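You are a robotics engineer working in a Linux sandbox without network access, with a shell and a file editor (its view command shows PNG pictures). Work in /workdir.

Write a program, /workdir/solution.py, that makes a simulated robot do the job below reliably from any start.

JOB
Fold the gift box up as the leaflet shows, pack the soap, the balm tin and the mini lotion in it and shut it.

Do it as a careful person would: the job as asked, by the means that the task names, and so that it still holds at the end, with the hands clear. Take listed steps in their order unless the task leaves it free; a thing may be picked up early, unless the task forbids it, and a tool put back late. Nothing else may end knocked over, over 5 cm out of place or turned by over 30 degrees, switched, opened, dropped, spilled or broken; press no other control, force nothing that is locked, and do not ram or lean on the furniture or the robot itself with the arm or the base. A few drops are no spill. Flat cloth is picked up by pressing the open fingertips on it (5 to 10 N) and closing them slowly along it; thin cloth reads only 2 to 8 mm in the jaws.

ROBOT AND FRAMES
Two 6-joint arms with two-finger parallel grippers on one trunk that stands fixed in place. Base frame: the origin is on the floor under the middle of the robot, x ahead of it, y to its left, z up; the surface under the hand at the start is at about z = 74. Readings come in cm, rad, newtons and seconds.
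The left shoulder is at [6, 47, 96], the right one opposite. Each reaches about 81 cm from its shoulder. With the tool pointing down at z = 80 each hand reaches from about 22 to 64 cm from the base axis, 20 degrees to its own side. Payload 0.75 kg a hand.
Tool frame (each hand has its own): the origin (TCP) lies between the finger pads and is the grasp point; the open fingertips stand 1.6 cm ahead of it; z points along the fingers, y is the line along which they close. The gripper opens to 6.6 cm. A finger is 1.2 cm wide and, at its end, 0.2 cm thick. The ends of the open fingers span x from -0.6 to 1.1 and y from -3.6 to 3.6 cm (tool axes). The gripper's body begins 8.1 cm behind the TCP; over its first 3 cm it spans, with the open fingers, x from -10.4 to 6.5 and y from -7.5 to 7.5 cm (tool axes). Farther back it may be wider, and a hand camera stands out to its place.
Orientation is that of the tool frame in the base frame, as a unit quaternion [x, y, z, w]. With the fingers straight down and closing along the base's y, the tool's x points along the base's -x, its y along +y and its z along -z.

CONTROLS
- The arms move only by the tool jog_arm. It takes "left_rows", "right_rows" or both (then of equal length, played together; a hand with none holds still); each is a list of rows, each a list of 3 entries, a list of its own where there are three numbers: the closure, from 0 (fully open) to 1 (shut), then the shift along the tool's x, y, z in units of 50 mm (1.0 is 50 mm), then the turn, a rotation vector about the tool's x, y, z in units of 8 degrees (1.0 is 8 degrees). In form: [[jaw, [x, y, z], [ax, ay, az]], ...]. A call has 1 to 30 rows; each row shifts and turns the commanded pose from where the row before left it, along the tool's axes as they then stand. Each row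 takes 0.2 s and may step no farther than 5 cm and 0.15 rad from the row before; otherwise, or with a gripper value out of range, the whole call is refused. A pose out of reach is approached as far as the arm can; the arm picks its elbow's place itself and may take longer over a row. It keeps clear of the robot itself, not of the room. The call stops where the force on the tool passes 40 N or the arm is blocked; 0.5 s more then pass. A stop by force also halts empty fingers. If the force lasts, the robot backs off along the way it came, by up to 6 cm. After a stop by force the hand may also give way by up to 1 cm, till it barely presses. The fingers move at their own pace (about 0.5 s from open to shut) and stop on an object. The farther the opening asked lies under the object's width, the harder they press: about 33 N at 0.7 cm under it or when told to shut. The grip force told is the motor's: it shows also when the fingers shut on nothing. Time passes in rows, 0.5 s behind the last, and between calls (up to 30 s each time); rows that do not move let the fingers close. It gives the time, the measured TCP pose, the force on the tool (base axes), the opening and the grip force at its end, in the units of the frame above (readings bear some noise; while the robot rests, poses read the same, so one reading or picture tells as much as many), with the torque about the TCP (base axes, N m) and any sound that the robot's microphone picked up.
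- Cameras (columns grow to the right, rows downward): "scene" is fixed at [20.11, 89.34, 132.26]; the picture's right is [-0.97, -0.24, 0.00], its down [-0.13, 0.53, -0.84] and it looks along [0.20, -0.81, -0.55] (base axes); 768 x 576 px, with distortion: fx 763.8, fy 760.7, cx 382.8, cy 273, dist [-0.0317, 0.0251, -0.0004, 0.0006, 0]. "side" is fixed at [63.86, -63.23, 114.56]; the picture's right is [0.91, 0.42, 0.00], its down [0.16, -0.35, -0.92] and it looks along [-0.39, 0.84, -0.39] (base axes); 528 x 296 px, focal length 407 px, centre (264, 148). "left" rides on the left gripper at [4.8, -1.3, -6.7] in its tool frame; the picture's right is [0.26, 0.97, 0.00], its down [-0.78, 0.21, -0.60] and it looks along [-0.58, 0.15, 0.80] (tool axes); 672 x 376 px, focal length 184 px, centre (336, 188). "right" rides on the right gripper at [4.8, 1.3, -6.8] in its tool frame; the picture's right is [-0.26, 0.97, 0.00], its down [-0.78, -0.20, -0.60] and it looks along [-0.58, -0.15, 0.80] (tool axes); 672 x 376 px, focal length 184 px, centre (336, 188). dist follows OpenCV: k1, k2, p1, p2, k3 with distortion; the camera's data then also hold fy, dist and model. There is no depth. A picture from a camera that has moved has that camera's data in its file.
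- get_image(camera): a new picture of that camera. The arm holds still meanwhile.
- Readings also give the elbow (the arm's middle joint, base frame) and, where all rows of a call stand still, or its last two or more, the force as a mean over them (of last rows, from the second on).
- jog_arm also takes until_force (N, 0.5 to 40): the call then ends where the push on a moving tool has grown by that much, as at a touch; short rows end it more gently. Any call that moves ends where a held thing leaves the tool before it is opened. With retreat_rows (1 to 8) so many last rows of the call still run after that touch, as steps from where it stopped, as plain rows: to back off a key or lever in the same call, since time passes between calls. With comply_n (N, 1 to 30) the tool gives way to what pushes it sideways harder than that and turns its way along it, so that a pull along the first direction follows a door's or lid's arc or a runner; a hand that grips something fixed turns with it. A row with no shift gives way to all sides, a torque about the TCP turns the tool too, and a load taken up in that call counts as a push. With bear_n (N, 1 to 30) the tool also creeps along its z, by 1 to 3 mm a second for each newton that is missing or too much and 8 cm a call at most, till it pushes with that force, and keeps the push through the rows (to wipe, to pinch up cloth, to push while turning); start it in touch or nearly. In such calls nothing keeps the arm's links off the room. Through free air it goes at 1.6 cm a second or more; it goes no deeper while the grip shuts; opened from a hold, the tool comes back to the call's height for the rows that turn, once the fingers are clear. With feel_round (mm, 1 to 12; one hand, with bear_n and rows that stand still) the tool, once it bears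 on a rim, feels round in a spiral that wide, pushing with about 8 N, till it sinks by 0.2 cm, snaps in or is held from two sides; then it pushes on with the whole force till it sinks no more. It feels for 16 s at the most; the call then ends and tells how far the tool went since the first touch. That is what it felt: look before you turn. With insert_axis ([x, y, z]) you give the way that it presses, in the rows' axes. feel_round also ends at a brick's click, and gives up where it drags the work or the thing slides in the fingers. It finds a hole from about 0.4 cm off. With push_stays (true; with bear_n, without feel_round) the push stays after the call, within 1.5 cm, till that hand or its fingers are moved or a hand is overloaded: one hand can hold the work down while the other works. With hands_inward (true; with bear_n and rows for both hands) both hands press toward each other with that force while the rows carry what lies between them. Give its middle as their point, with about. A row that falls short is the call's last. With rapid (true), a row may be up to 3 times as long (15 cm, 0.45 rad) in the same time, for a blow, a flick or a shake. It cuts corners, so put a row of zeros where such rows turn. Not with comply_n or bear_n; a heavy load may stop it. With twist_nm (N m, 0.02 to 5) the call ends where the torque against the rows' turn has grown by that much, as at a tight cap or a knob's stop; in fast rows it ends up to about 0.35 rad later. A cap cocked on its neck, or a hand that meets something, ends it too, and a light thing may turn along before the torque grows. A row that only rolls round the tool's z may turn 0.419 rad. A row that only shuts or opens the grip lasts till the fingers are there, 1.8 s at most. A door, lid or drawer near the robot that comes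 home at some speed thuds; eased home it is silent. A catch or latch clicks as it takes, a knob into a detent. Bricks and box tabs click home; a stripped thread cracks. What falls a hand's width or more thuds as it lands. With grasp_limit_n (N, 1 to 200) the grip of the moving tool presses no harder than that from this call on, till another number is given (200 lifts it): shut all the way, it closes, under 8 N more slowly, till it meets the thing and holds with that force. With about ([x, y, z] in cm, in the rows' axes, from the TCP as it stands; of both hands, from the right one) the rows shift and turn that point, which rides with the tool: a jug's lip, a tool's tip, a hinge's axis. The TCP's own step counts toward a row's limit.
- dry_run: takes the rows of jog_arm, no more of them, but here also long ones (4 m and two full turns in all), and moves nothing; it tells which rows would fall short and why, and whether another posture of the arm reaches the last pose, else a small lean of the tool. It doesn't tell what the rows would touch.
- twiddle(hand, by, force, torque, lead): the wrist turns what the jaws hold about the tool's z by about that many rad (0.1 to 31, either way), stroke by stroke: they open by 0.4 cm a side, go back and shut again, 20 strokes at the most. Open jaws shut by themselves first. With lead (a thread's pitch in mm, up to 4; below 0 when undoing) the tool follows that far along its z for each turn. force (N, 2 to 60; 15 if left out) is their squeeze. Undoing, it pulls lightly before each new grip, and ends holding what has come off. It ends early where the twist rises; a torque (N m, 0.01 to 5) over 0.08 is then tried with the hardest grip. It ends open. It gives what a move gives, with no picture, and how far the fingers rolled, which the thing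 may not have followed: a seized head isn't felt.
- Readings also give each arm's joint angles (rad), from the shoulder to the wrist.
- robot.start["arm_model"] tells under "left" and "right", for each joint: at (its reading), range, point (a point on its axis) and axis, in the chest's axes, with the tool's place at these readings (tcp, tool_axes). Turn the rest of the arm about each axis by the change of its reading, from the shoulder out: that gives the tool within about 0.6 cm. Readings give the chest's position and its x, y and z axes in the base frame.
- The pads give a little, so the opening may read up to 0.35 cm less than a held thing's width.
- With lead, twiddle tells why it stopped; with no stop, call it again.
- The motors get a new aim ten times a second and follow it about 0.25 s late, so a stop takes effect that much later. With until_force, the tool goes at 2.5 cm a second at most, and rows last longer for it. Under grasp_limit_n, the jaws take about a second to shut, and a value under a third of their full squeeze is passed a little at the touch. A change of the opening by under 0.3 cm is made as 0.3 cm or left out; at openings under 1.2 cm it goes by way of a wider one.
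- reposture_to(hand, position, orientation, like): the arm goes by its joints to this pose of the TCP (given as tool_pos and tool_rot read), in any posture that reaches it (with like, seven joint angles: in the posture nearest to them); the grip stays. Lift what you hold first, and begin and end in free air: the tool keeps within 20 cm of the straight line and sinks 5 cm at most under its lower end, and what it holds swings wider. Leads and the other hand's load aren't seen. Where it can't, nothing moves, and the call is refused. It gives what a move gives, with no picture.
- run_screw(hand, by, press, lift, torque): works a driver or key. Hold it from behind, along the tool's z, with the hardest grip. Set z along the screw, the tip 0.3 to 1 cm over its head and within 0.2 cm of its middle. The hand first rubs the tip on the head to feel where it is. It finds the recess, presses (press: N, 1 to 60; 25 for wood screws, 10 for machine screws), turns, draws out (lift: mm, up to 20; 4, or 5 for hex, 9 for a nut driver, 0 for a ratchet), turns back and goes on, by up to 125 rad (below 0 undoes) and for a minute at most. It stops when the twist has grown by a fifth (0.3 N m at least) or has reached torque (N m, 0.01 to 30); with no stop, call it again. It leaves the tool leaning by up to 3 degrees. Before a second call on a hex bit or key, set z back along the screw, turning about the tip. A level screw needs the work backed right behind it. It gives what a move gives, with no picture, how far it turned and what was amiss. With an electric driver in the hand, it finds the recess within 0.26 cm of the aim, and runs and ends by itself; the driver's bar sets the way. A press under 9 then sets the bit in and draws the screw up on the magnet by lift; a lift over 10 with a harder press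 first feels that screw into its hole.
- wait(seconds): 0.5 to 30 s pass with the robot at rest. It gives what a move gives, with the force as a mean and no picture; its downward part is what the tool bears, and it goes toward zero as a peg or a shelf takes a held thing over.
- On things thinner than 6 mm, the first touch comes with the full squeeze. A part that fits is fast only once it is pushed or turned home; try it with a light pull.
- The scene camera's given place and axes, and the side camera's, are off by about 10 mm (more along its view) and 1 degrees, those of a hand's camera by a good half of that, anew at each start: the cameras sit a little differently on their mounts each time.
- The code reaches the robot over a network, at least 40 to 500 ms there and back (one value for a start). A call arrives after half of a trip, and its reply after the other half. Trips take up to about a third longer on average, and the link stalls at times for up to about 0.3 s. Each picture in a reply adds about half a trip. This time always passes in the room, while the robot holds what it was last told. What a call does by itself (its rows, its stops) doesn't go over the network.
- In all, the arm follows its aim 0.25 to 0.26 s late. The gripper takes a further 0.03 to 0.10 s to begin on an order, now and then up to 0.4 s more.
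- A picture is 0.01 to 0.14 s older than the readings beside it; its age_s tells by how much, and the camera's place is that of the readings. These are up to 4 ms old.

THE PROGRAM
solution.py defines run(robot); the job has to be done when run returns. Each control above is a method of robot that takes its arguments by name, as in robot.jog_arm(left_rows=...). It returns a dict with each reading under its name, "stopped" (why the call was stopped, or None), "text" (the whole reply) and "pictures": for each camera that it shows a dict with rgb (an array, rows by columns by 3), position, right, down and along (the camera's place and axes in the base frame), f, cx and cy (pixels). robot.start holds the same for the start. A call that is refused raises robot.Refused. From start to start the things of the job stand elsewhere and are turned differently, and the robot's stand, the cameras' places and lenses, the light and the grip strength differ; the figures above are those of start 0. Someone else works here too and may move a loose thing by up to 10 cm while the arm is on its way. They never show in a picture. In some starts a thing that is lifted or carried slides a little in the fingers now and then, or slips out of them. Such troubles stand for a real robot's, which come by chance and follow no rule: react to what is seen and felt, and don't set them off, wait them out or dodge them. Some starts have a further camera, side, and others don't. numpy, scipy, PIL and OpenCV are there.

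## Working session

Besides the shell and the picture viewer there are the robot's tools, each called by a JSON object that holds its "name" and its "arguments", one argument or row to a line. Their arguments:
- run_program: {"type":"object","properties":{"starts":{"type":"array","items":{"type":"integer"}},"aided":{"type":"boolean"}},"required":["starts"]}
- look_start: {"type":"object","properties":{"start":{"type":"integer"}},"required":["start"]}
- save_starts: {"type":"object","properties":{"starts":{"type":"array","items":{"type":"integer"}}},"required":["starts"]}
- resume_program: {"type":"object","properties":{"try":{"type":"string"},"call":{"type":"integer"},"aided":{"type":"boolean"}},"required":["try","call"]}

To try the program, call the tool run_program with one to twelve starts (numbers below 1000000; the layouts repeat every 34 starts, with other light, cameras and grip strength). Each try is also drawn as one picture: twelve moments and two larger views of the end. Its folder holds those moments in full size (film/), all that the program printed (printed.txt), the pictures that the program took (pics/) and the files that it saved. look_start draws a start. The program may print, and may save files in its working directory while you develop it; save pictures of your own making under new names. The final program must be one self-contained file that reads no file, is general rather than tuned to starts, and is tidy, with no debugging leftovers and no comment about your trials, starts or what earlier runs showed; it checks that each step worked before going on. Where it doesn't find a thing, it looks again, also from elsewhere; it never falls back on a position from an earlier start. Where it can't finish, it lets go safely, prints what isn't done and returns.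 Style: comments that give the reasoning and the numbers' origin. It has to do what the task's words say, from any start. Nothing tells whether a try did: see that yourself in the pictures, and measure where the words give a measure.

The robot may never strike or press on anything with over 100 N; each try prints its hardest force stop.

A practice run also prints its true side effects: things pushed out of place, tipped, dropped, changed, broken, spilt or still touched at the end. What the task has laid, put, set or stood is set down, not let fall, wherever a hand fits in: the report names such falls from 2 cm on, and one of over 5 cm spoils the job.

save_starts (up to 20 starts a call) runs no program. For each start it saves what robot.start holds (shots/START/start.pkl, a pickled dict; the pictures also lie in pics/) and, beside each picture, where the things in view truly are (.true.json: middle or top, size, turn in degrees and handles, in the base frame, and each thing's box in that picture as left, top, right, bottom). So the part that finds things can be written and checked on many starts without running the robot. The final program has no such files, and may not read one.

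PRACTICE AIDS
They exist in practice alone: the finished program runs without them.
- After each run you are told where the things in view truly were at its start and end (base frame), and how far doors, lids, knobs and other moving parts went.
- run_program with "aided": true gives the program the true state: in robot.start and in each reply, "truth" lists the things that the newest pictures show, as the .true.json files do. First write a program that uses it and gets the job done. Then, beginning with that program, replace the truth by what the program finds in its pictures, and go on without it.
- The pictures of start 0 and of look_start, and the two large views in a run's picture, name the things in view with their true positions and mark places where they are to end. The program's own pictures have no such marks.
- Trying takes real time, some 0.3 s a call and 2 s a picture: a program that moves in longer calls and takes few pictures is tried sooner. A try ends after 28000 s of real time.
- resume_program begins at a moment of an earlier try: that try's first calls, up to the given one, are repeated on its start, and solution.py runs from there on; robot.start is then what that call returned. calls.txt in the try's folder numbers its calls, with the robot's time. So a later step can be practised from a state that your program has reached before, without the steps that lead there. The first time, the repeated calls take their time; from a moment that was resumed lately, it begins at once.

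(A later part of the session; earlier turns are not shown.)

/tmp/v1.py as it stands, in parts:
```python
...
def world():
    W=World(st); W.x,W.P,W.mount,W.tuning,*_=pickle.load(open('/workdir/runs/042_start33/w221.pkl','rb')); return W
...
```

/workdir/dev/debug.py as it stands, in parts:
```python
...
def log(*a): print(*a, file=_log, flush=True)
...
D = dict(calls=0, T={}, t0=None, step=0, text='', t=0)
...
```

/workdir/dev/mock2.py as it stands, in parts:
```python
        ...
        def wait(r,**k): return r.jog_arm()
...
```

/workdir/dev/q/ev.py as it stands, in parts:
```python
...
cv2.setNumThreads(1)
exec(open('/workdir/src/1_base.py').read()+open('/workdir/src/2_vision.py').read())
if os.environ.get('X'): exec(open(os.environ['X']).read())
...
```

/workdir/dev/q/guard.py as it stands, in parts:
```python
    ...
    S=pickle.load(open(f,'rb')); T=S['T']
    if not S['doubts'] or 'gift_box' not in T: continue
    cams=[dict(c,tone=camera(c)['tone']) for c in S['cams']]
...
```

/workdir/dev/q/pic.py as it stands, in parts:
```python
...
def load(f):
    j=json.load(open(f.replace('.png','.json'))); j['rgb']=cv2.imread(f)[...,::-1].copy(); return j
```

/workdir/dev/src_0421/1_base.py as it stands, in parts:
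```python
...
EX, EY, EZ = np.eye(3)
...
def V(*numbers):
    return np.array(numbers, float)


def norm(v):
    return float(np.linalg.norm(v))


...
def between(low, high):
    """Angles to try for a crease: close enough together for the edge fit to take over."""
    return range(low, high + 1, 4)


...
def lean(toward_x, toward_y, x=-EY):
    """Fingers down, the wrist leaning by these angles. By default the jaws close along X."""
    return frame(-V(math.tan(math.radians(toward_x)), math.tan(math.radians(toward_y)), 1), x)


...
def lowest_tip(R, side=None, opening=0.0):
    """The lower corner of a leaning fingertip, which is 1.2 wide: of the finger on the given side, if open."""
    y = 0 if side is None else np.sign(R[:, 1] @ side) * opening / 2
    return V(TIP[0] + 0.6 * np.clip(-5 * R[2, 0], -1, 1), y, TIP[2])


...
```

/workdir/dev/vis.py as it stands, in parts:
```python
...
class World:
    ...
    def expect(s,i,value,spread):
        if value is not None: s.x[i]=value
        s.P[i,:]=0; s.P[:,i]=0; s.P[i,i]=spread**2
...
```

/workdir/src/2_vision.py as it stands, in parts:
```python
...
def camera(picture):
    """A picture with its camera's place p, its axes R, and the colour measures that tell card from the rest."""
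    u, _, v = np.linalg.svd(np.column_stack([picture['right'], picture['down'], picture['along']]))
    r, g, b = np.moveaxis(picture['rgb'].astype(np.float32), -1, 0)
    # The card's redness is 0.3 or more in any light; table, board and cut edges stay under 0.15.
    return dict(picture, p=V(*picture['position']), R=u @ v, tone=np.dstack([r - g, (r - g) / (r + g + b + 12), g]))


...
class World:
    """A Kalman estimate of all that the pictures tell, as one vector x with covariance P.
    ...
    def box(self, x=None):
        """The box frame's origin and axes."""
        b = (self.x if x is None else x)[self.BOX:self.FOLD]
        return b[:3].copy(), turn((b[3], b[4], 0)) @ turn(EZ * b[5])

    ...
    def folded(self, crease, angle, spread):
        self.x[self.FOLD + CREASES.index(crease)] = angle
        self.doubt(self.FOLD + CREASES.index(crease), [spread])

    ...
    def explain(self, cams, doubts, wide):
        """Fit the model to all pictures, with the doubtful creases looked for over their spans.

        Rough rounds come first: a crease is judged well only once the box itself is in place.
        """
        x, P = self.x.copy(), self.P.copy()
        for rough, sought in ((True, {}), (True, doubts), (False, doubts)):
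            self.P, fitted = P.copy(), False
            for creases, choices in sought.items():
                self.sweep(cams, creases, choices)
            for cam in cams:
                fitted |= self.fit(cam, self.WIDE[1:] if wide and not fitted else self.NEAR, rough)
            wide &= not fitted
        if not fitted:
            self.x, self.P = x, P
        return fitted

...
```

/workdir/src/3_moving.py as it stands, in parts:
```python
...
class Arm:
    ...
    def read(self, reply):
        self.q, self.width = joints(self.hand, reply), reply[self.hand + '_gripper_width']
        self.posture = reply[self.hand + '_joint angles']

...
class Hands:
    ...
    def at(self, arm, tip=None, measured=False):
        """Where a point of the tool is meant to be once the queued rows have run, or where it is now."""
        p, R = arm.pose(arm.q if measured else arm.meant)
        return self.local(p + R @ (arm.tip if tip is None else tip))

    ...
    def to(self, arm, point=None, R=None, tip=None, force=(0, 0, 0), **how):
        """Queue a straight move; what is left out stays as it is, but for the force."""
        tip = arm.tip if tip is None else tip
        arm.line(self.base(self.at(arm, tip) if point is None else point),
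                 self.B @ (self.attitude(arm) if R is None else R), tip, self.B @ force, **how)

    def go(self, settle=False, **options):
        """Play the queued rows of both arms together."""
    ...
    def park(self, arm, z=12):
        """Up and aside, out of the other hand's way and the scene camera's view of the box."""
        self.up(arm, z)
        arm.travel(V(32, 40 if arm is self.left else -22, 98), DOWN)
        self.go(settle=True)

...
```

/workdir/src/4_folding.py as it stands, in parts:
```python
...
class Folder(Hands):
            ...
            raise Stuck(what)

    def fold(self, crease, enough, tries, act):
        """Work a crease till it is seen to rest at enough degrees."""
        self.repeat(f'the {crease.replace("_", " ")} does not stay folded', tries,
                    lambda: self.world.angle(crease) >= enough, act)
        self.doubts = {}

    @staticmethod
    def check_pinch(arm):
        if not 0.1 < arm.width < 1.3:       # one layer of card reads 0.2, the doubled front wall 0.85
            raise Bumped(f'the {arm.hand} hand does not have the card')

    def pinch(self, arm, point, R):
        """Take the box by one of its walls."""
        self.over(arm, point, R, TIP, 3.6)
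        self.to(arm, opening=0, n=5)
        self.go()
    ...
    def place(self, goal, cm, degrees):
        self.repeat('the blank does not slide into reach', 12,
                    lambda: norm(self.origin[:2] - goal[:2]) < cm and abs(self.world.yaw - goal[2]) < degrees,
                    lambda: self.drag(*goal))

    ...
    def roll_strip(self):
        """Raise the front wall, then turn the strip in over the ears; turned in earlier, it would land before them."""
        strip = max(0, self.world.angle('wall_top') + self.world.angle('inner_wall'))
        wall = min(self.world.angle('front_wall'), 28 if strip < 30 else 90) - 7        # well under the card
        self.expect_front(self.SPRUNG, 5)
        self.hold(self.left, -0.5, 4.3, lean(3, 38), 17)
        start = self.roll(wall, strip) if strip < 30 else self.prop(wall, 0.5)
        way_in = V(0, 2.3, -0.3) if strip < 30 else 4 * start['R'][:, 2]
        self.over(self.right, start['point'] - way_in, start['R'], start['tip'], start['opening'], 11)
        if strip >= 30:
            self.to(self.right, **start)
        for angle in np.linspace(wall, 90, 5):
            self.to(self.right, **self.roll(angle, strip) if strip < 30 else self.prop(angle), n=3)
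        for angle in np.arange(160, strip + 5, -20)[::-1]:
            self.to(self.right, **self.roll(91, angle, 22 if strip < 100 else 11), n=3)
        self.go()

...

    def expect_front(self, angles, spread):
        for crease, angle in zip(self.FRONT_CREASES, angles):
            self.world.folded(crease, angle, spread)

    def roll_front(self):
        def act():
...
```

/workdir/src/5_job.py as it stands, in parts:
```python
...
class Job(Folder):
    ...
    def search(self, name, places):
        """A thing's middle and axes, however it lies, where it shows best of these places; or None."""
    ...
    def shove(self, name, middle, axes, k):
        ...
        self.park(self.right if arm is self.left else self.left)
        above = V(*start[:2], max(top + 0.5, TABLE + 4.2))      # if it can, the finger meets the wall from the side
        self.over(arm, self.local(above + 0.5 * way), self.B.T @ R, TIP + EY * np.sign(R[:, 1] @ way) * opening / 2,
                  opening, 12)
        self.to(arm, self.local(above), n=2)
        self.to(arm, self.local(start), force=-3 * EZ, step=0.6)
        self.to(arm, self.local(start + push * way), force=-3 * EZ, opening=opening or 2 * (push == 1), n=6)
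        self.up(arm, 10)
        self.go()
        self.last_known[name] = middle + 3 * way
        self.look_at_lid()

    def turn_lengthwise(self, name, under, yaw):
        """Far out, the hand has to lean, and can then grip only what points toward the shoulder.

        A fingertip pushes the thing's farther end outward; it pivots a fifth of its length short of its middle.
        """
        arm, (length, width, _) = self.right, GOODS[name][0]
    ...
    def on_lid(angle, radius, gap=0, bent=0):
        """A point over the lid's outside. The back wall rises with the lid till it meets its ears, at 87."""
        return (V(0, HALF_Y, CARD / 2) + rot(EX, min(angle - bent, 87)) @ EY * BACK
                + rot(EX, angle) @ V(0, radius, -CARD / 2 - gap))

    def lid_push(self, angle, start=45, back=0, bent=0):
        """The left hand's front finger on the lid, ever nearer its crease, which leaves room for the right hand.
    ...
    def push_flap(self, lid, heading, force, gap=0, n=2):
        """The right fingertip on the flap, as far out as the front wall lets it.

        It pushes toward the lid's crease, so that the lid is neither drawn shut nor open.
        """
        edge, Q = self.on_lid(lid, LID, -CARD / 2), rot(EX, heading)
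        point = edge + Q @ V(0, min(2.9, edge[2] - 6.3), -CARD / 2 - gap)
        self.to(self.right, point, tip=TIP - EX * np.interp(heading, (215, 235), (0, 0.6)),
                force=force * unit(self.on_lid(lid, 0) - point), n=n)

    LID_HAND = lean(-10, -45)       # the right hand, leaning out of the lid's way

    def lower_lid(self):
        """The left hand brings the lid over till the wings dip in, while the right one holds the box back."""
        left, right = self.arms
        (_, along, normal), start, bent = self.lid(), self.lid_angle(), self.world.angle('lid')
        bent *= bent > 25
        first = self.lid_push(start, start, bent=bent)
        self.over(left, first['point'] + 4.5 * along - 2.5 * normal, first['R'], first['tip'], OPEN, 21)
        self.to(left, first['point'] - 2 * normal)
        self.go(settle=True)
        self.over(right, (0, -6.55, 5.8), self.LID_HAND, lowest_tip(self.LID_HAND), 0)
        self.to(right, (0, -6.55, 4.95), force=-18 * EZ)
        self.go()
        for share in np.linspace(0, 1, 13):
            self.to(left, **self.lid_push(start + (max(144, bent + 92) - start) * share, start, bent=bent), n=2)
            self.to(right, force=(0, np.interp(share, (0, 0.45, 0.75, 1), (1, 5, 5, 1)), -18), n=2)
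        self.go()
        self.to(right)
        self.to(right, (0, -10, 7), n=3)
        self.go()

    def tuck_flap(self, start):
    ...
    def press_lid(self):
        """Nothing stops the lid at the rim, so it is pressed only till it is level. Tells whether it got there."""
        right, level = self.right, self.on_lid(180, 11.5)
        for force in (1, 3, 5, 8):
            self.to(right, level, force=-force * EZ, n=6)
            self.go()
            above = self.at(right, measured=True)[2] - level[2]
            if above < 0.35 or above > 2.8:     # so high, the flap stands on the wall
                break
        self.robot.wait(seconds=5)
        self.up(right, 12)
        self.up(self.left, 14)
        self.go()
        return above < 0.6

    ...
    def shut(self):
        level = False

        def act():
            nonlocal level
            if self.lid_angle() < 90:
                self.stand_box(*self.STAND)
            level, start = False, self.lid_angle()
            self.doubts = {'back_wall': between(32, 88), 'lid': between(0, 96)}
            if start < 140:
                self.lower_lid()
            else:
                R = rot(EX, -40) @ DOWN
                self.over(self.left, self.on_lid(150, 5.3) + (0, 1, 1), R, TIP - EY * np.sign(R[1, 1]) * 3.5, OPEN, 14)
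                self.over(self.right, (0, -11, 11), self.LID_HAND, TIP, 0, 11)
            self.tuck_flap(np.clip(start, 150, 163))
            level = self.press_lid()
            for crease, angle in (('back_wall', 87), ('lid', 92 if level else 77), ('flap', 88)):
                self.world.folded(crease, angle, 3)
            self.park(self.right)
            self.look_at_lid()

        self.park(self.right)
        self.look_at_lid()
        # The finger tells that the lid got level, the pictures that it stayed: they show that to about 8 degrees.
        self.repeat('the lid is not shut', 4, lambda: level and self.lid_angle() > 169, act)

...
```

```bash
cd /workdir; dev/sum 105; grep -n 'FIND flap\|fold_lid_tabs' runs/105_start250/log.txt; W=215 dev/ls runs/105_start250 "the flap does not" "== .*pack" | cut -c1-200; W=215 dev/ls runs/105_start250 "== .* shut" | sed -E 's/(iw|wt)=[0-9]+\?? ?//g' | head -48
```

```text
## 105_start240 {'front wall': 2} {'l!/S': 4}
   #335 lift_to<carry BUMP row 3 (left hand): the held thing left the tool; FINISHED t=892 bw=87 f=87 l=93 wt=88
## 105_start250 {'front wall': 2, 'lid': 4} {'l!/S': 1, 'L/s!': 1}
   #103 OFF nbe+8; #116 OFF nbe+9; #388 OFF bw+8 f+19; #412 OFF bw+35 l-32 f+21; #424 tuck_flap<act2 BUMP row 5 (left hand): the force on the tool passed its limit at 48 N; #434 OFF bw+36 l-37 f+26; #443 tuck_flap<act2 BUMP the left hand is held up; #453 OFF bw+39 l-40 f+39; STOPPED shut Stuck('the lid is not shut') ['run:2214', 'shut:2081', '_repeat:2181', 'repeat:1076']
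105:== #198 t=450 fold_lid_tabs
-- #224 t=557 try: the flap does not stay folded
#225 slide<present r -4.0,-6.6,2.4 e 0.0,0.2,0.6 F -2,-5,2 w0.84 g31 | 0.0,-0.2,0.0 bw=41 f=-10 iw=90 wt=91  
#228 LOOK LSLSLS at 41.0,13.9,5.1 wt=88 iw=92 bw=41 f=-10  | 0.1,-0.0,-0.1 bw=41 f=-10 iw=90 wt=91
#231 bend<act2 l 2.0,21.9,12.3 e 0.0,0.2,-0.0 F 1,1,1 w5.29 | 0.1,-0.0,-0.1 bw=41? f=-10 iw=90 wt=91  
#232 bend<act2 l 1.9,21.6,12.2 e -0.1,-0.1,-0.2 F 1,1,1 w0.19 | 0.1,-0.0,-0.1 bw=41? f=-11 iw=90 wt=91  
#233 bend<act2 l 1.7,19.4,11.6 e -0.3,-0.2,-0.1 F -2,1,1 w0.19 | -0.1,0.2,0.9 bw=41? f=107 iw=90 wt=91  
#235 bend<act2 l 1.1,18.4,20.8 e -0.5,-0.2,-0.2 F -0,-0,-2 w2.29 | -0.1,0.2,0.9 bw=41? f=59 iw=90 wt=91  
#238 LOOK LSLSLS at 40.8,14.2,5.5 f=59  | 0.1,-0.1,0.5 bw=41 f=59 iw=90 wt=91
== #238 t=588 pack
== #360 t=758 shut
#364 LOOK LSLSLS at 39.5,17.0,13.8 bw=41 f=57  | 0.0,-0.1,0.2 bw=41 f=59 
-- #364 t=763 try: the lid is not shut
#367 lower_lid<act2 l 0.0,20.4,9.3 e 0.0,-0.1,0.0 F -1,-1,3 | 0.0,-0.1,0.2 bw=41 f=59  
#370 lower_lid<act2 r -0.1,-6.4,5.0 e -0.1,0.2,0.1 F -3,-1,20 w0.00 | 0.0,-0.1,0.2 bw=41? f=59  
#371 lower_lid<act2 l 0.2,2.6,8.1 e 0.2,-0.3,-0.1 F -1,2,5 r -0.5,-5.9,4.7 e -0.5,0.7,-0.3 F -1,2,16 w0.00 | 0.0,-0.2,0.2 bw=90 f=58 l=49  
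#372 lower_lid<act2 r 0.7,-10.1,7.3 e 0.7,-0.1,0.3 F 6,4,-2 w0.00 | 0.1,-0.6,0.2 bw=90 f=58 l=47  
#373 tuck_flap<act2 l 0.3,2.5,7.7 e 0.3,-0.2,-0.0 F -2,2,5 r 0.4,-11.3,11.1 e 0.4,-0.3,0.1 F 3,4,-1 w0.00 | 0.1,-0.6,0.2 bw=90 f=58 l=52  
#374 tuck_flap<act2 r 0.0,-7.0,11.4 e 0.0,0.1,0.2 F -4,-4,-0 w0.00 | 0.1,-0.6,0.2 bw=90 f=61 l=53  
#375 tuck_flap<act2 l 0.0,2.4,7.4 e 0.0,-0.2,-0.3 F 2,3,1 r -0.7,-3.9,8.4 e -0.7,0.5,-0.1 F -6,-8,1 w0.00 | 0.1,-0.5,0.2 bw=86 f=124 l=64  
#376 tuck_flap<act2 l 0.0,1.8,6.6 e 0.0,-0.2,0.2 F -1,4,6 r -1.2,-4.0,6.5 e -1.2,1.4,0.2 F 7,2,-3 w0.00 | 0.0,-0.5,0.2 bw=87 f=135 l=74  
#377 tuck_flap<act2 l -0.1,1.8,6.3 e -0.1,-0.2,-0.1 F -0,-0,2 r -0.3,-3.4,9.1 e -0.3,0.1,0.1 F -5,-5,1 w0.00 | 0.0,-0.5,0.2 bw=86 f=73 l=78  
#378 tuck_flap<act2 r -0.0,-3.7,8.2 e -0.0,0.1,0.4 F -0,1,0 w0.00 | 0.0,-0.5,0.2 bw=86 f=73 l=78  
#379 press_lid<act2 l -0.2,2.9,8.0 e -0.2,-0.1,0.1 F 2,-2,-2 r -0.1,-4.1,5.8 e -0.1,0.3,0.8 F -3,-2,6 w0.00 | 0.0,-0.5,0.2 bw=90 f=40 l=85  
#380 press_lid<act2 r 0.0,-4.2,5.7 e 0.0,0.1,0.6 F -5,-3,8 w0.00 | 0.0,-0.5,0.2 bw=90 f=32 l=86  
#381 press_lid<act2 r 0.0,-4.2,5.6 e 0.0,0.2,0.5 F -1,-0,8 w0.00 | 0.0,-0.5,0.2 bw=90 f=27 l=86  
#382 press_lid<act2 r -0.0,-4.3,5.2 e -0.0,0.1,0.2 F 1,1,9 w0.00 | 0.0,-0.5,0.2 bw=89 l=89  
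#384 press_lid<act2 l -0.2,5.8,14.0 e -0.2,-0.0,-0.0 F -1,1,-2 r -0.1,-4.0,11.8 e -0.0,-0.0,-0.2 F -0,0,-2 w0.00 | 0.0,-0.5,0.2 bw=83 f=22 l=66  
#388 LOOK l!SLSLS at 39.3,17.1,14.3 bw=60 l=47 OFF bw+8 l-7 f+19 | 0.2,-0.6,-0.3 bw=52 f=24 l=54 
-- #388 t=820 try: the lid is not shut
#391 lower_lid<act2 l 0.1,10.7,7.0 e 0.1,-0.1,0.1 F 0,-1,2 | 0.2,-0.6,-0.3 bw=52 f=24 l=54  
#394 lower_lid<act2 r -0.1,-6.5,4.7 e -0.1,0.0,-0.2 F -2,-1,18 w0.00 | 0.3,-0.9,-0.3 bw=52 f=24? l=54  
#395 lower_lid<act2 l -0.0,3.0,7.9 e -0.0,0.0,-0.2 F -2,4,5 r -0.2,-6.3,4.6 e -0.2,0.2,-0.3 F -2,-2,17 w0.00 | 0.3,-0.9,-0.3 bw=80 f=24 l=61  
#396 lower_lid<act2 r 0.3,-9.6,7.2 e 0.3,0.4,0.2 F 6,4,-2 w0.00 | 0.3,-0.9,-0.3 bw=80 f=24 l=61  
#397 tuck_flap<act2 l -0.0,2.5,7.5 e -0.0,-0.1,-0.2 F -1,2,4 r 0.3,-10.7,11.2 e 0.3,0.3,0.2 F 7,3,-2 w0.00 | 0.3,-0.9,-0.3 bw=83 f=24 l=64  
#398 tuck_flap<act2 r 1.0,-8.1,12.3 e 1.0,-1.0,0.3 F -6,-8,0 w0.00 | 0.3,-0.9,-0.3 bw=82 f=25 l=64  
#399 tuck_flap<act2 l -0.6,2.2,7.6 e -0.6,-0.4,-0.1 F -1,2,3 r -1.1,-3.8,8.0 e -1.1,0.7,-0.4 F -4,-7,1 w0.00 | -0.5,-1.9,-7.3 bw=81 f=127 l=61  
#400 tuck_flap<act2 l -0.6,1.4,6.8 e -0.6,-0.6,0.5 F -6,8,12 r -1.6,-3.9,6.0 e -1.6,1.5,-0.3 F 6,-1,-4 w0.00 | -0.5,-1.9,-7.3 bw=84 f=137 l=70  
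#401 tuck_flap<act2 l -0.3,1.8,6.2 e -0.3,-0.3,-0.1 F -1,-0,1 r -1.5,-2.5,8.8 e -1.5,1.0,-0.2 F -7,-4,2 w0.00 | -0.4,-1.6,-7.3 bw=86 f=75 l=77  
#402 tuck_flap<act2 r -1.2,-2.8,8.0 e -1.2,1.0,0.2 F 1,0,1 w0.00 | -0.4,-1.6,-7.3 bw=86 f=75 l=77  
#403 press_lid<act2 l -0.1,3.1,8.1 e -0.1,0.0,0.3 F 2,-3,-3 r -0.9,-3.1,5.9 e -0.9,1.3,0.8 F 2,1,5 w0.00 | -0.4,-1.6,-7.3 bw=90 f=45 l=84  
#404 press_lid<act2 r -1.2,-3.1,5.5 e -1.2,1.2,0.5 F -4,-2,8 w0.00 | -0.4,-1.6,-7.3 bw=90 f=33 l=86  
#405 press_lid<act2 r -1.1,-3.1,5.4 e -1.1,1.2,0.4 F -3,-1,9 w0.00 | -0.4,-1.6,-7.3 bw=90 f=26 l=86  
#406 press_lid<act2 r -1.2,-3.3,5.1 e -1.2,1.1,0.1 F -1,-0,11 w0.00 | -0.4,-1.6,-7.3 bw=89 l=90  
#408 press_lid<act2 l -0.2,6.0,13.9 e -0.2,0.2,-0.1 F -0,-1,-3 r -1.2,-2.9,11.7 e -1.2,1.0,-0.3 F 1,-1,-2 w0.00 | -0.4,-1.6,-7.3 bw=83 f=22 l=65  
#412 LOOK Ls!LSLs! at 38.5,18.3,7.6 bw=87 l=23 OFF bw+35 l-32 f+21 | 0.4,-2.9,-0.6 bw=52 f=25 l=54 
-- #412 t=879 try: the lid is not shut
#415 lower_lid<act2 l -0.1,6.5,12.8 e -0.1,-0.1,-0.0 F 1,-0,1 | 0.4,-2.9,-0.6 bw=52 f=25 l=54  
#418 lower_lid<act2 r -0.5,-6.7,3.7 e -0.5,-0.2,-1.2 F 2,0,13 w0.00 | 0.4,-2.9,-0.6 bw=52 f=25 l=54  
#419 lower_lid<act2 l 0.4,2.8,9.7 e 0.4,-0.1,1.5 F -8,9,22 r -0.5,-6.6,3.5 e -0.5,-0.1,-1.4 F 1,1,12 w0.00 | 0.5,-3.0,-0.6 bw=60 f=25? l=63  
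#420 lower_lid<act2 r 0.3,-9.7,7.4 e 0.3,0.3,0.4 F 5,4,-2 w0.00 | 0.6,-3.0,-0.6 bw=61 f=25? l=63  
#421 tuck_flap<act2 l 0.6,2.3,9.5 e 0.6,-0.3,1.8 F -7,8,23 r 0.2,-10.7,11.3 e 0.2,0.3,0.3 F 4,3,-2 w0.00 | 0.7,-3.2,-1.6 bw=62 f=25 l=62  
#422 tuck_flap<act2 r -0.2,-7.1,12.1 e -0.2,0.0,0.2 F -4,-3,1 w0.00 | 0.8,-3.2,-1.6 bw=62 f=25 l=62  
#423 tuck_flap<act2 l 0.7,1.9,9.3 e 0.7,-0.7,1.6 F -5,10,35 r -1.6,-3.2,8.4 e -1.6,1.3,-0.0 F -5,-5,1 w0.00 | 0.9,-3.4,-1.6 bw=64 gw=85 f=25 l=61 nw=85  
#424 tuck_flap<act2 l 0.8,1.8,9.2 e 0.8,-0.2,2.9 F 0,0,-0 r -1.7,-3.2,8.0 e -1.7,2.2,1.7 F -0,1,0 w0.00 | 1.0,-3.6,-1.6 bw=65 gw=85? f=25 l=60 nw=85 stopped in row 5 (left hand): the force on the tool pa
#425 let_go<shut r -1.4,-3.0,8.6 e 0.3,0.1,0.5 F 2,1,-2 w1.49 g0 | 1.0,-3.6,-1.6 bw=65 gw=85 f=25 l=60 nw=85  
#426 let_go<shut r -1.7,-6.6,14.1 e 0.5,0.6,2.1 F 4,4,-1 w2.60 | 1.0,-3.6,-1.6 bw=65 gw=85 f=25 l=60 nw=85  
#428 let_go<shut l 1.2,2.0,9.0 e 0.4,0.2,-0.2 F -0,1,5 | 1.0,-3.7,-1.6 bw=64 gw=85 f=25 l=60 nw=85  
```

```bash
cd /workdir; cat > dev/q/tuck.py <<'E'
import glob,re,sys
for r in sorted(sum((glob.glob(f'/workdir/runs/{p}*') for p in sys.argv[1].split(',')),[])):
    L=open(r+'/log.txt').read()
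    for k,seg in enumerate(L.split('try: the lid is not shut')[1:]):
        T=[l for l in seg.split('\n') if ' tuck_flap<' in l or ' press_lid<' in l]
        def g(l,n):
            m=re.search(rf' {n}=(-?\d+)',l.split('|')[1]); return int(m[1]) if m else 90
        def e(l,h):
            m=re.search(rf' {h} \S+ e (\S+)',l); return m[1] if m else ''
        if len(T)<7: continue
        print(r[-12:].replace('_start',':'),k,'off',T[3].split('|')[1].split()[0].ljust(14),' '.join(f"{g(l,'bw')}+{g(l,'l')}/{g(l,'f')}" for l in T[3:5]+T[6:7]),'eL',e(T[3],'l'),'eR',e(T[3],'r'),'press',[float(e(l,'r').split(',')[2]) for l in T[6:-1]])
E
python3 dev/q/tuck.py 097,100,102,103,105
```

```text
097:209 0 off 0.2,0.3,0.0    90+72/130 90+74/98 89+90/90 eL 0.0,-0.1,0.3 eR -0.9,1.3,0.2 press [0.3]
097:304 0 off 0.1,0.2,0.0    86+79/115 86+80/92 87+91/88 eL 0.1,0.0,0.0 eR -0.6,0.8,0.1 press [0.4, -0.3]
097:308 0 off 0.1,0.0,-0.3   89+74/126 89+78/96 87+90/89 eL 0.0,-0.1,0.3 eR -0.7,1.0,-0.2 press [0.3]
097:322 0 off 0.2,-0.1,-0.5  90+69/135 90+72/95 90+72/95 eL -0.1,-0.2,0.3 eR -1.1,1.5,0.2 press [2.9]
097:322 1 off 0.2,0.2,-0.5   86+77/130 86+78/92 87+91/88 eL -0.0,-0.2,0.2 eR -1.0,1.5,-0.1 press [0.3]
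097:331 0 off -0.2,-0.1,-0.2 86+78/124 86+80/92 87+92/87 eL -0.2,-0.2,0.3 eR -1.2,1.3,-0.4 press [0.2]
097:342 0 off 0.2,-0.0,-0.0  86+78/125 86+81/93 87+91/88 eL -0.0,-0.1,0.3 eR -0.5,1.0,0.1 press [0.4, -0.1]
097:349 0 off 0.2,0.3,-0.5   90+73/125 90+77/97 88+91/89 eL 0.0,-0.1,0.2 eR -1.0,1.0,-0.1 press [0.2]
097:351 0 off 0.2,0.3,0.7    90+73/122 89+76/96 87+92/87 eL -0.2,-0.1,0.2 eR -0.4,1.0,0.2 press [-0.2]
097:360 0 off -0.1,0.2,0.1   86+77/118 86+79/92 87+91/89 eL -0.1,-0.2,0.2 eR -0.9,1.1,-0.0 press [0.5, -0.5]
100:228 0 off 0.0,-0.0,0.2   86+79/120 86+81/92 87+93/87 eL 0.1,-0.1,0.1 eR -0.9,1.0,-0.4 press [0.1]
100:229 0 off -0.0,0.1,-0.3  87+77/119 87+79/94 87+92/87 eL -0.2,-0.1,0.2 eR -0.8,0.9,-0.2 press [0.1]
100:230 0 off 0.0,0.1,-0.2   90+72/129 90+76/97 88+91/88 eL -0.2,-0.2,0.2 eR -1.2,1.1,-0.3 press [0.2]
100:231 0 off 0.2,-1.0,-1.8  91+66/137 89+74/77 90+85/41 eL -0.1,-0.3,0.5 eR -1.5,1.3,-0.4 press [0.6, 0.2]
100:231 1 off 0.3,0.1,-1.4   86+78/127 86+80/92 87+92/87 eL -0.2,-0.1,0.2 eR -1.1,1.3,-0.6 press [0.0]
100:232 0 off -0.2,0.1,0.1   86+77/124 86+79/92 87+90/89 eL 0.1,-0.1,0.1 eR -1.0,1.3,0.3 press [0.5, -0.1]
100:233 0 off 0.2,-0.6,-0.1  90+70/134 90+73/98 90+89/91 eL -0.2,-0.3,0.2 eR -1.1,1.2,-0.3 press [0.2]
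100:235 0 off 0.1,-0.7,1.1   90+67/137 88+75/95 89+89/90 eL -0.2,-0.5,0.5 eR -1.1,1.4,-0.3 press [0.3]
100:236 0 off 0.1,0.2,-0.3   90+71/128 90+74/97 88+91/88 eL -0.1,-0.2,0.3 eR -1.3,1.3,-0.3 press [0.1]
100:237 0 off -0.0,0.1,-0.2  90+73/132 87+78/94 87+92/87 eL -0.3,-0.4,0.2 eR -1.3,1.4,-0.4 press [0.1]
100:238 0 off 0.1,0.0,-0.4   90+72/127 90+76/98 88+92/88 eL -0.2,-0.2,0.3 eR -1.1,1.2,-0.3 press [-0.0]
100:239 0 off -0.1,0.1,-0.2  86+77/121 86+79/92 87+91/88 eL -0.1,-0.0,0.2 eR -0.7,1.2,0.2 press [0.3]
102:234 0 off -0.1,0.1,-0.4  86+79/117 86+81/92 87+91/88 eL -0.2,-0.1,0.2 eR -0.8,1.0,-0.2 press [0.2]
103:240 0 off 0.3,-0.0,0.0   90+70/135 89+76/96 87+90/89 eL 0.0,-0.3,0.4 eR -0.8,1.3,-0.0 press [0.4, -0.3]
103:241 0 off 0.1,-0.1,0.1   86+79/121 86+81/93 87+91/88 eL -0.0,-0.1,0.2 eR -0.9,1.1,-0.2 press [0.2]
103:242 0 off 0.0,0.1,0.8    86+78/120 86+80/93 87+92/87 eL -0.1,-0.1,0.1 eR -0.9,1.0,-0.3 press [-0.0]
103:243 0 off 0.2,0.4,-0.2   90+74/126 90+77/97 89+91/89 eL -0.0,-0.1,0.2 eR -1.0,1.0,-0.3 press [0.0]
103:244 0 off 0.2,0.0,0.4    90+71/134 90+75/97 88+91/89 eL -0.2,-0.3,0.4 eR -0.9,1.4,0.0 press [0.3]
103:245 0 off 0.2,0.2,-0.4   90+72/130 89+78/96 87+92/88 eL -0.1,-0.2,0.2 eR -1.3,1.3,-0.2 press [0.3]
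103:246 0 off -0.1,-0.2,-0.8 86+76/128 86+79/92 87+93/87 eL -0.2,-0.2,0.2 eR -1.0,1.4,0.0 press [0.0]
103:247 0 off -0.0,0.2,-0.6  86+81/108 86+82/92 87+91/88 eL 0.1,0.1,0.0 eR -0.6,0.6,-0.2 press [0.4, -0.4]
103:248 0 off -0.1,-0.1,0.5  86+78/121 86+80/93 87+92/88 eL 0.2,-0.1,0.1 eR -0.8,1.1,-0.2 press [0.2]
103:249 0 off 0.0,0.3,0.5    86+79/113 86+80/93 88+93/87 eL -0.0,0.1,0.1 eR -0.6,0.9,0.2 press [-0.2]
103:250 0 off 0.2,0.3,1.1    88+74/126 87+77/94 87+92/88 eL -0.1,-0.1,0.2 eR -0.9,1.5,0.2 press [0.1]
103:251 0 off 0.1,0.1,0.8    90+72/132 89+76/97 88+90/90 eL -0.1,-0.1,0.2 eR -1.1,1.2,-0.2 press [0.2]
105:240 0 off 0.1,0.1,-0.2   87+76/119 86+80/92 87+90/89 eL -0.1,-0.0,0.2 eR -0.7,0.8,0.1 press [0.4, -0.2]
105:250 0 off 0.0,-0.5,0.2   87+74/135 86+78/73 90+85/40 eL 0.0,-0.2,0.2 eR -1.2,1.4,0.2 press [0.8, 0.6, 0.5, 0.2]
105:250 1 off -0.5,-1.9,-7.3 84+70/137 86+77/75 90+84/45 eL -0.6,-0.6,0.5 eR -1.6,1.5,-0.3 press [0.8, 0.5, 0.4, 0.1]
```

```bash
cd /workdir; cat dev/x_shut.py; cat dev/q/lidfit.py; python3 - <<'E'
p='src/5_job.py'; s=open(p).read()
def rep(a,b):
    global s
    assert s.count(a)==1,(a,s.count(a)); s=s.replace(a,b)
rep("""        self.go()
        self.to(right, (0, -8, 8))
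        self.to(left, **self.lid_push(166), n=3)
        self.to(right, (0, -7.5, 10))
        self.to(right, self.on_lid(166, 11.3, 1.2), tip=lowest_tip(self.LID_HAND))
        self.go()
        self.to(right, self.on_lid(166, 11.3))
        self.go()
""","""        # The pushed flap props the lid up by some degrees, so the push eases and the lid sinks before the finger goes.
        self.push_flap(166, 270, 3, n=6)
        self.to(left, **self.lid_push(171, back=3), n=3)
        self.go()
        self.to(right, (0, -8, 8))
        self.to(left, **self.lid_push(171), n=3)
        self.to(right, (0, -7.5, 10))
        self.to(right, self.on_lid(170, 11.3, 1.2), tip=lowest_tip(self.LID_HAND))
        self.go()
        self.to(right, self.on_lid(170, 11.3))
        self.go()
""")
open(p,'w').write(s)
E
dev/mk runs/105_start250/w364.pkl
```

```text
# the first try at shutting leaves the flap alone, so that the lid springs open again
_tuck0 = Job.tuck_flap
def _tuck(s, start):
    if D.get('tucked'): return _tuck0(s, start)
    D['tucked'] = 1
    s.to(s.right, (0, -14, 12)); s.go()
    for a in (150, 156, 162, 168): s.to(s.left, **s.lid_push(a), n=3)
    s.go(); s.robot.wait(seconds=8)
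    raise Bumped('test')
Job.tuck_flap = _tuck
Job.flap_rests = between(42, 94)
"""replay the lid looks with variants"""
import sys,pickle,numpy as np,glob,re
exec(''.join(open(f).read() for f in sorted(glob.glob('/workdir/src/*.py'))))
C=('back_wall','lid','flap')
res={}
for r in sorted(glob.glob('runs/088*')):
    L=open(r+'/log.txt').read(); n0=int(re.search(r'== #(\d+) t=\d+ raise_back',L)[1]); n1=int(re.search(r'== #(\d+) t=\d+ shut',L)[1])
    looks=[int(n) for n in re.findall(r'#(\d+) LOOK',L) if n0+10<int(n)<n1+8]
    for n in looks:
        S=pickle.load(open(f'{r}/ex{n}.pkl','rb')); T=[S['T'][c]['now'] for c in C]; out=f"{r[-3:]} #{n} true {T} "
        cams=[dict(c,tone=camera(c)['tone']) for c in S['cams']]
        for v in ('old','new','newrev'):
            W=World.__new__(World); W.x,W.P,W.mount,W.calibrating=S['x'].copy(),S['P'].copy(),S['mount'],False
            d=dict(S['doubts'])
            if v!='old':
                if T[2]<20 and W.angle('flap')>10: W.folded('flap',0,4); W.folded('lid',0,4)
                d={**d,'flap':d.get('flap',between(-14,6) if T[2]<20 else between(40,76))}
            ok=W.explain(cams[::-1] if v=='newrev' else cams,d,S['wide'])
            e=[W.angle(c)-t for c,t in zip(C,T)]; res.setdefault(v,[]).append(e)
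            out+=f" {v}{'' if ok else '!'} "+','.join(f'{a:+.0f}' for a in e)
        if max(np.abs(res[v][-1]).max() for v in res)>4: print(out)
for v,e in res.items(): print(v,len(e),np.abs(e).mean(0).round(1),np.abs(e).max(0).round(1))
```

{"name": "resume_program", "arguments": {
  "try": "runs/105_start250",
  "call": 364,
  "aided": true
}}

```text
start 250: the program ran to its end; ended at 825 s after 27 calls; force stops 0; side effects: none; picture: runs/106_start250/film.png
truly, at the start (base frame, cm): gift box middle [33.9, 14.7, 74.1], turned -8.0 degrees; soap middle [51.9, -15.5, 75.9], turned -61.0 degrees; gift box inside top [33.9, 14.9, 74.3], turned -8.0 degrees; balm tin middle [44.2, -19.8, 75.8], turned -77.0 degrees; mini lotion middle [35.7, -22.3, 75.9], turned 18.0 degrees; gift box front wall middle [32.7, 5.4, 74.1], turned to -0.0 degrees (shut 90.0, open 0.0); gift box wall top middle [32.3, 2.7, 74.1], turned to -0.0 degrees (shut 90.0, open 0.0); gift box inner wall middle [32.0, 0.1, 74.1], turned to 0.0 degrees (shut 90.0, open 0.0); gift box right side middle [44.9, 13.3, 74.1], turned to 0.0 degrees (shut 90.0, open 0.0); gift box right front ear middle [43.6, 3.8, 74.1], turned to -0.0 degrees (shut 90.0, open 0.0); gift box left side middle [22.9, 16.1, 74.1], turned to 0.0 degrees (shut 90.0, open 0.0); gift box left front ear middle [21.7, 6.7, 74.1], turned to -0.0 degrees (shut 90.0, open 0.0); gift box back wall middle [35.1, 23.9, 74.1], turned to -0.0 degrees (shut 90.0, open 0.0); parts board middle [43.8, -18.9, 74.4], turned -67.0 degrees; gift box right back ear middle [46.1, 22.4, 74.1], turned to 0.0 degrees (shut 90.0, open 0.0); gift box left back ear middle [24.2, 25.3, 74.1], turned to 0.0 degrees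 (shut 90.0, open 0.0)
truly, at the end (base frame, cm): gift box middle [39.4, 17.1, 74.1], turned 14.0 degrees; soap middle [37.0, 14.8, 75.4], turned 10.0 degrees; gift box inside top [39.3, 17.3, 74.3], turned 14.0 degrees; balm tin middle [44.0, 17.0, 75.3], turned 20.0 degrees; mini lotion middle [39.3, 21.1, 75.4], turned 103.0 degrees; parts board middle [43.8, -18.9, 74.4], turned -67.0 degrees; gift box back wall middle [37.7, 23.9, 76.6], turned to 87.5 degrees (shut 90.0, open 0.0); gift box left back ear middle [32.0, 22.1, 76.6], turned to 89.6 degrees (shut 90.0, open 0.0); gift box right back ear middle [43.6, 24.9, 76.6], turned to 89.6 degrees (shut 90.0, open 0.0); gift box lid middle [39.2, 17.8, 78.9], turned to 93.1 degrees (shut 90.0, open 0.0); gift box left lid wing middle [31.2, 15.6, 77.1], turned to 87.7 degrees (shut 90.0, open 0.0); gift box left side middle [30.9, 15.1, 76.6], turned to 89.3 degrees (shut 90.0, open 0.0); gift box right lid wing middle [47.3, 19.5, 77.1], turned to 87.7 degrees (shut 90.0, open 0.0); gift box right side middle [47.8, 19.2, 76.6], turned to 89.3 degrees (shut 90.0, open 0.0); gift box wall top middle [40.9, 10.7, 79.0], turned to 89.3 degrees (shut 90.0, open 0.0); gift box lid flap middle [40.7, 11.5, 76.9], turned to 86.6 degrees (shut 90.0, open 0.0)
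truly, parts that move: gift box front wall turns from 90 (shut) to 0 (open) degrees: -0 at the start, -1.3 to 90.5 on the way, 89.4 at the end; gift box wall top turns from 90 (shut) to 0 (open) degrees: -0 at the start, -0.3 to 97.1 on the way, 89.3 at the end; gift box inner wall turns from 90 (shut) to 0 (open) degrees: 0 at the start, 0 to 107.6 on the way, 89.8 at the end; gift box right side turns from 90 (shut) to 0 (open) degrees: 0 at the start, 0 to 141.1 on the way, 89.3 at the end; gift box right front ear turns from 90 (shut) to 0 (open) degrees: -0 at the start, -13.7 to 150 on the way, 89.6 at the end; gift box left side turns from 90 (shut) to 0 (open) degrees: 0 at the start, 0 to 142.6 on the way, 89.3 at the end; gift box left front ear turns from 90 (shut) to 0 (open) degrees: -0 at the start, -18.4 to 150.1 on the way, 89.6 at the end; gift box back wall turns from 90 (shut) to 0 (open) degrees: -0 at the start, -1.3 to 90.5 on the way, 87.5 at the end
finished
```

```bash
cd /workdir; W=215 dev/ls $(dev/L) | sed -E 's/(iw|wt)=[0-9]+\?? ?//g' | head -24
```

```text
== #364 t=763 shut
#368 LOOK LSLSLS at 39.5,17.0,13.8 bw=40 f=57  | 0.0,-0.1,0.2 bw=41 f=59 
-- #368 t=765 try: the lid is not shut
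#371 lower_lid<act2 l 0.4,20.4,9.3 e 0.4,-0.2,0.0 F 0,0,1 | 0.0,-0.1,0.2 bw=41 f=59  
#374 lower_lid<act2 r -0.0,-6.6,5.0 e -0.0,-0.0,0.0 F -4,-3,19 w0.00 | 0.0,-0.1,0.2 bw=41? f=59  
#375 lower_lid<act2 l -0.2,2.6,8.1 e -0.2,-0.3,-0.1 F -1,1,4 r -0.0,-6.5,4.9 e -0.0,0.0,-0.0 F -1,-3,20 w0.00 | 0.0,-0.1,0.2 bw=90 f=58 l=51  
#376 lower_lid<act2 r 0.6,-10.1,7.3 e 0.6,-0.1,0.3 F 6,3,-2 w0.00 | 0.1,-0.0,0.2 bw=90 f=58 l=52  
#377 tuck_flap<act2 l -0.3,2.3,7.5 e -0.3,-0.3,-0.2 F -1,2,5 r 0.3,-11.4,11.0 e 0.3,-0.4,0.0 F 3,2,-2 w0.00 | 0.1,-0.0,0.2 bw=90 f=58 l=59  
#378 tuck_flap<act2 r 0.1,-6.9,11.6 e 0.1,0.2,0.4 F -5,-4,1 w0.00 | 0.1,-0.0,0.2 bw=90 f=58 l=59  
#379 tuck_flap<act2 l -0.3,2.4,7.5 e -0.3,-0.2,-0.2 F -0,3,1 r -0.3,-4.1,8.4 e -0.3,0.4,-0.1 F -5,-9,1 w0.00 | 0.0,0.1,0.2 bw=84 f=106 l=69  
#380 tuck_flap<act2 l -0.2,1.9,6.0 e -0.2,-0.1,0.1 F -1,1,5 r -0.2,-5.1,6.1 e -0.2,0.3,-0.2 F 3,0,-3 w0.00 | 0.0,0.2,0.2 bw=86 f=92 l=83  
#381 tuck_flap<act2 l -0.2,1.8,5.9 e -0.2,-0.1,0.0 F -1,-0,6 r -0.3,-3.8,8.1 e -0.3,-0.1,-0.1 F -5,-5,1 w0.00 | 0.0,0.2,0.2 bw=86 f=92 l=83  
#382 tuck_flap<act2 r -0.1,-3.8,7.1 e -0.1,0.1,0.1 F 1,0,2 w0.00 | 0.0,0.2,0.2 bw=86 f=92 l=84  
#383 press_lid<act2 l -0.0,3.1,7.5 e -0.0,0.1,0.1 F 2,-2,-4 r 0.1,-4.4,5.2 e 0.1,-0.0,0.2 F 1,1,2 w0.00 | 0.0,0.2,0.2 bw=87 f=88 l=92  
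#385 press_lid<act2 l -0.2,6.2,13.7 e -0.2,0.5,-0.3 F -0,0,-1 r 0.0,-4.0,11.6 e 0.1,-0.1,-0.4 F -1,0,-2 w0.00 | 0.0,0.2,0.2 bw=88 f=87 l=93  
#389 LOOK LSLSLS at 39.5,17.1,13.8 bw=83 l=93 OFF bw-4 f-37 | -0.0,0.1,0.2 bw=88 f=87 l=93 
== #389 t=818 clear
FINISHED t=825 -0.0,0.1,0.2 bw=88 f=87 l=93 
```

```bash
cd /workdir; python3 - <<'E'
p='src/5_job.py'; s=open(p).read()
def rep(a,b):
    global s
    assert s.count(a)==1,(a,s.count(a)); s=s.replace(a,b)
rep("""        self.to(right)
        self.to(right, (0, -10, 7), n=3)
""","""        self.to(right)
        self.to(right, (0, -6.55, 6), n=2)      # straight up, or it draws the box along
        self.to(right, (0, -10, 7), n=3)
""")
rep("""        for force in (1, 3, 5, 8):
            self.to(right, level, force=-force * EZ, n=6)
            self.go()
            above = self.at(right, measured=True)[2] - level[2]
            if above < 0.35 or above > 2.8:     # so high, the flap stands on the wall
                break
        self.robot.wait(seconds=5)
""","""        for force in (1, 3, 5):
            self.to(right, level, force=-force * EZ, n=6)
            self.go()
            above = self.at(right, measured=True)[2] - level[2]
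            if above < 0.35 or above > 2.8:     # so high, the flap stands on the wall
                break
        if above < 0.6:
            self.robot.wait(seconds=5)
""")
rep("""            self.doubts = {'back_wall': between(32, 88), 'lid': between(0, 96)}
            if start < 140:
""","""            self.doubts = {self.LID_CREASES: self.LID_RESTS, 'back_wall': between(32, 88), 'lid': between(0, 96),
                           'flap': between(14, 94)}     # a flap that lands on the wall is bent back
            if start < 140:
""")
rep("""            for crease, angle in (('back_wall', 87), ('lid', 92 if level else 77), ('flap', 88)):
                self.world.folded(crease, angle, 3)
            self.park(self.right)
""","""            self.expect(self.LID_CREASES, self.LID_RESTS[0 if level else 1], 3)
            self.park(self.right)
""")
rep("""    LID_HAND = lean(-10, -45)       # the right hand, leaning out of the lid's way
""","""    LID_HAND = lean(-10, -45)       # the right hand, leaning out of the lid's way
    LID_CREASES = ('back_wall', 'lid', 'flap')
    # Their angles when shut, ajar, sprung open late with the flap bent back or not, and sprung open early.
    LID_RESTS = ((87, 92, 88), (87, 77, 88), (52, 54, 25), (52, 48, 60), (48, 25, 60), (42, 0, 60))
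""")
open(p,'w').write(s)

p='src/4_folding.py'; s=open(p).read()
rep("""    def expect_front(self, angles, spread):
        for crease, angle in zip(self.FRONT_CREASES, angles):
            self.world.folded(crease, angle, spread)

""","")
s=s.replace("self.expect_front(","self.expect(self.FRONT_CREASES, ")
rep("""    @staticmethod
    def check_pinch(arm):""","""    def expect(self, creases, angles, spread):
        for crease, angle in zip(creases, angles):
            self.world.folded(crease, angle, spread)

    @staticmethod
    def check_pinch(arm):""")
open(p,'w').write(s)

p='src/2_vision.py'; s=open(p).read()
rep("""        Rough rounds come first: a crease is judged well only once the box itself is in place.
        \"\"\"
        x, P = self.x.copy(), self.P.copy()
        for rough, sought in ((True, {}), (True, doubts), (False, doubts)):
""","""        Rough rounds come first: a crease is judged well only once the box itself is in place. Creases that go
        together change the whole shape, so they are chosen from the outset.
        \"\"\"
        x, P = self.x.copy(), self.P.copy()
        shapes = {creases: choices for creases, choices in doubts.items() if isinstance(creases, tuple)}
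        for rough, sought in ((True, shapes), (True, doubts), (False, doubts)):
""")
open(p,'w').write(s)
E
cat > dev/q/shutfit.py <<'E'
"""replay the looks after shutting (and after rolling) with the present doubts"""
import sys,pickle,numpy as np,glob,re
exec(''.join(open(f).read() for f in sorted(glob.glob('/workdir/src/*.py'))))
cv2.setNumThreads(1)
for r in sorted(sum((glob.glob(f'runs/{p}*') for p in sys.argv[1].split(',')),[]))[int(sys.argv[2])::2]:
    L=open(r+'/log.txt').read()
    if 'try: the lid is not' not in L: continue
    out=r[5:8]+':'+r[-3:]
    for n in re.findall(r'#(\d+) LOOK',L[L.index('try: the lid is not'):]):
        try: S=pickle.load(open(f'{r}/ex{n}.pkl','rb'))
        except: continue
        T=S['T']; C=Job.LID_CREASES
        cams=[dict(c,tone=camera(c)['tone']) for c in S['cams']]
        W=World.__new__(World); W.x,W.P,W.mount,W.calibrating=S['x'].copy(),S['P'].copy(),S['mount'],False
        d={'flap':0,C:Job.LID_RESTS,'back_wall':between(32,88),'lid':between(0,96),'flap':between(14,94)}
        if len(sys.argv)>3: d['flap']=d.pop('flap')
        ok=W.explain(cams,d,S['wide']); b=T['gift_box']; eb=V(*b['centre'][:2],b['yaw'])-V(*W.box()[0][:2],W.yaw)-S['t0']
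        t=[T[c]['now'] for c in C]; e=[W.angle(c) for c in C]
        out+=f" | #{n}{'' if ok else '!'} {norm(eb[:2]):.1f} {e[0]+e[1]:.0f}/{t[0]+t[1]:.0f}"+(f" {np.round(e)} {np.round(t)}" if t[0]+t[1]<172 else '')
    print(out,flush=True)
E
(python3 dev/q/shutfit.py 097,100,103,105 0 > /tmp/g0 & python3 dev/q/shutfit.py 097,100,103,105 1 > /tmp/g1; wait); cat /tmp/g0 /tmp/g1 | sort | awk '{ if (NF>6) print; else printf "%s:%s:%s ", $1,$4,$5 } END {print ""}'
```

```text
097:209:0.3:174/180 097:304:0.3:183/182 097:308:0.2:178/180 097:322 | #453 0.2 93/93 [51. 42. 70.] [51. 42. 74.] | #474 0.2 172/180
097:331:0.3:176/181 097:342:0.2:178/181 097:349:0.1:172/180 097:351:0.1:179/180 097:360:0.2:181/182 100:228:0.1:180/181 100:229:0.3:172/181 100:230:0.1:185/180 100:231 | #390 0.0 104/104 [52. 52. 42.] [52. 52. 43.] | #411 0.1 178/180
100:232:0.3:177/182 100:233:0.1:176/178 100:235:0.2:174/179 100:236:0.2:178/180 100:237:0.2:176/180 100:238:0.1:173/180 100:239:0.2:175/180 103:240:0.2:176/180 103:241:0.1:173/180 103:242:0.2:179/180 103:243:0.3:172/181 103:244:0.2:175/179 103:245:0.3:179/180 103:246:0.1:174/180 103:247:0.2:172/182 103:248:0.0:177/180 103:249:0.3:178/181 103:250:0.2:178/180 103:251:0.1:172/179 105:240:0.2:175/180 105:250 | #388 0.0 107/106 [53. 54. 21.] [52. 54. 24.] | #412 0.1 107/106 [53. 54. 22.] [52. 54. 25.] | #434 2.5 109/106 [82. 27. 80.] [52. 54. 25.] | #453 0.1 106/106 [52. 55. 23.] [52. 54. 25.]
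```

```bash
cd /workdir; sed -i 's/level and self.lid_angle() > 169/level and self.lid_angle() > 167/' src/5_job.py; cat > dev/x_off.py <<'E'
# the box is not where the model has it at the first try
_tuck0 = Job.tuck_flap
def _tuck(s, start):
    if not D.get('tucked'):
        D['tucked'] = 1
        s.origin = s.origin + s.B @ V(*OFFSET)
    return _tuck0(s, start)
Job.tuck_flap = _tuck
OFFSET = (0, 0.9, 0.35)
E
dev/mk runs/105_start250/w364.pkl dev/x_off.py
```

```text
(no output)
```

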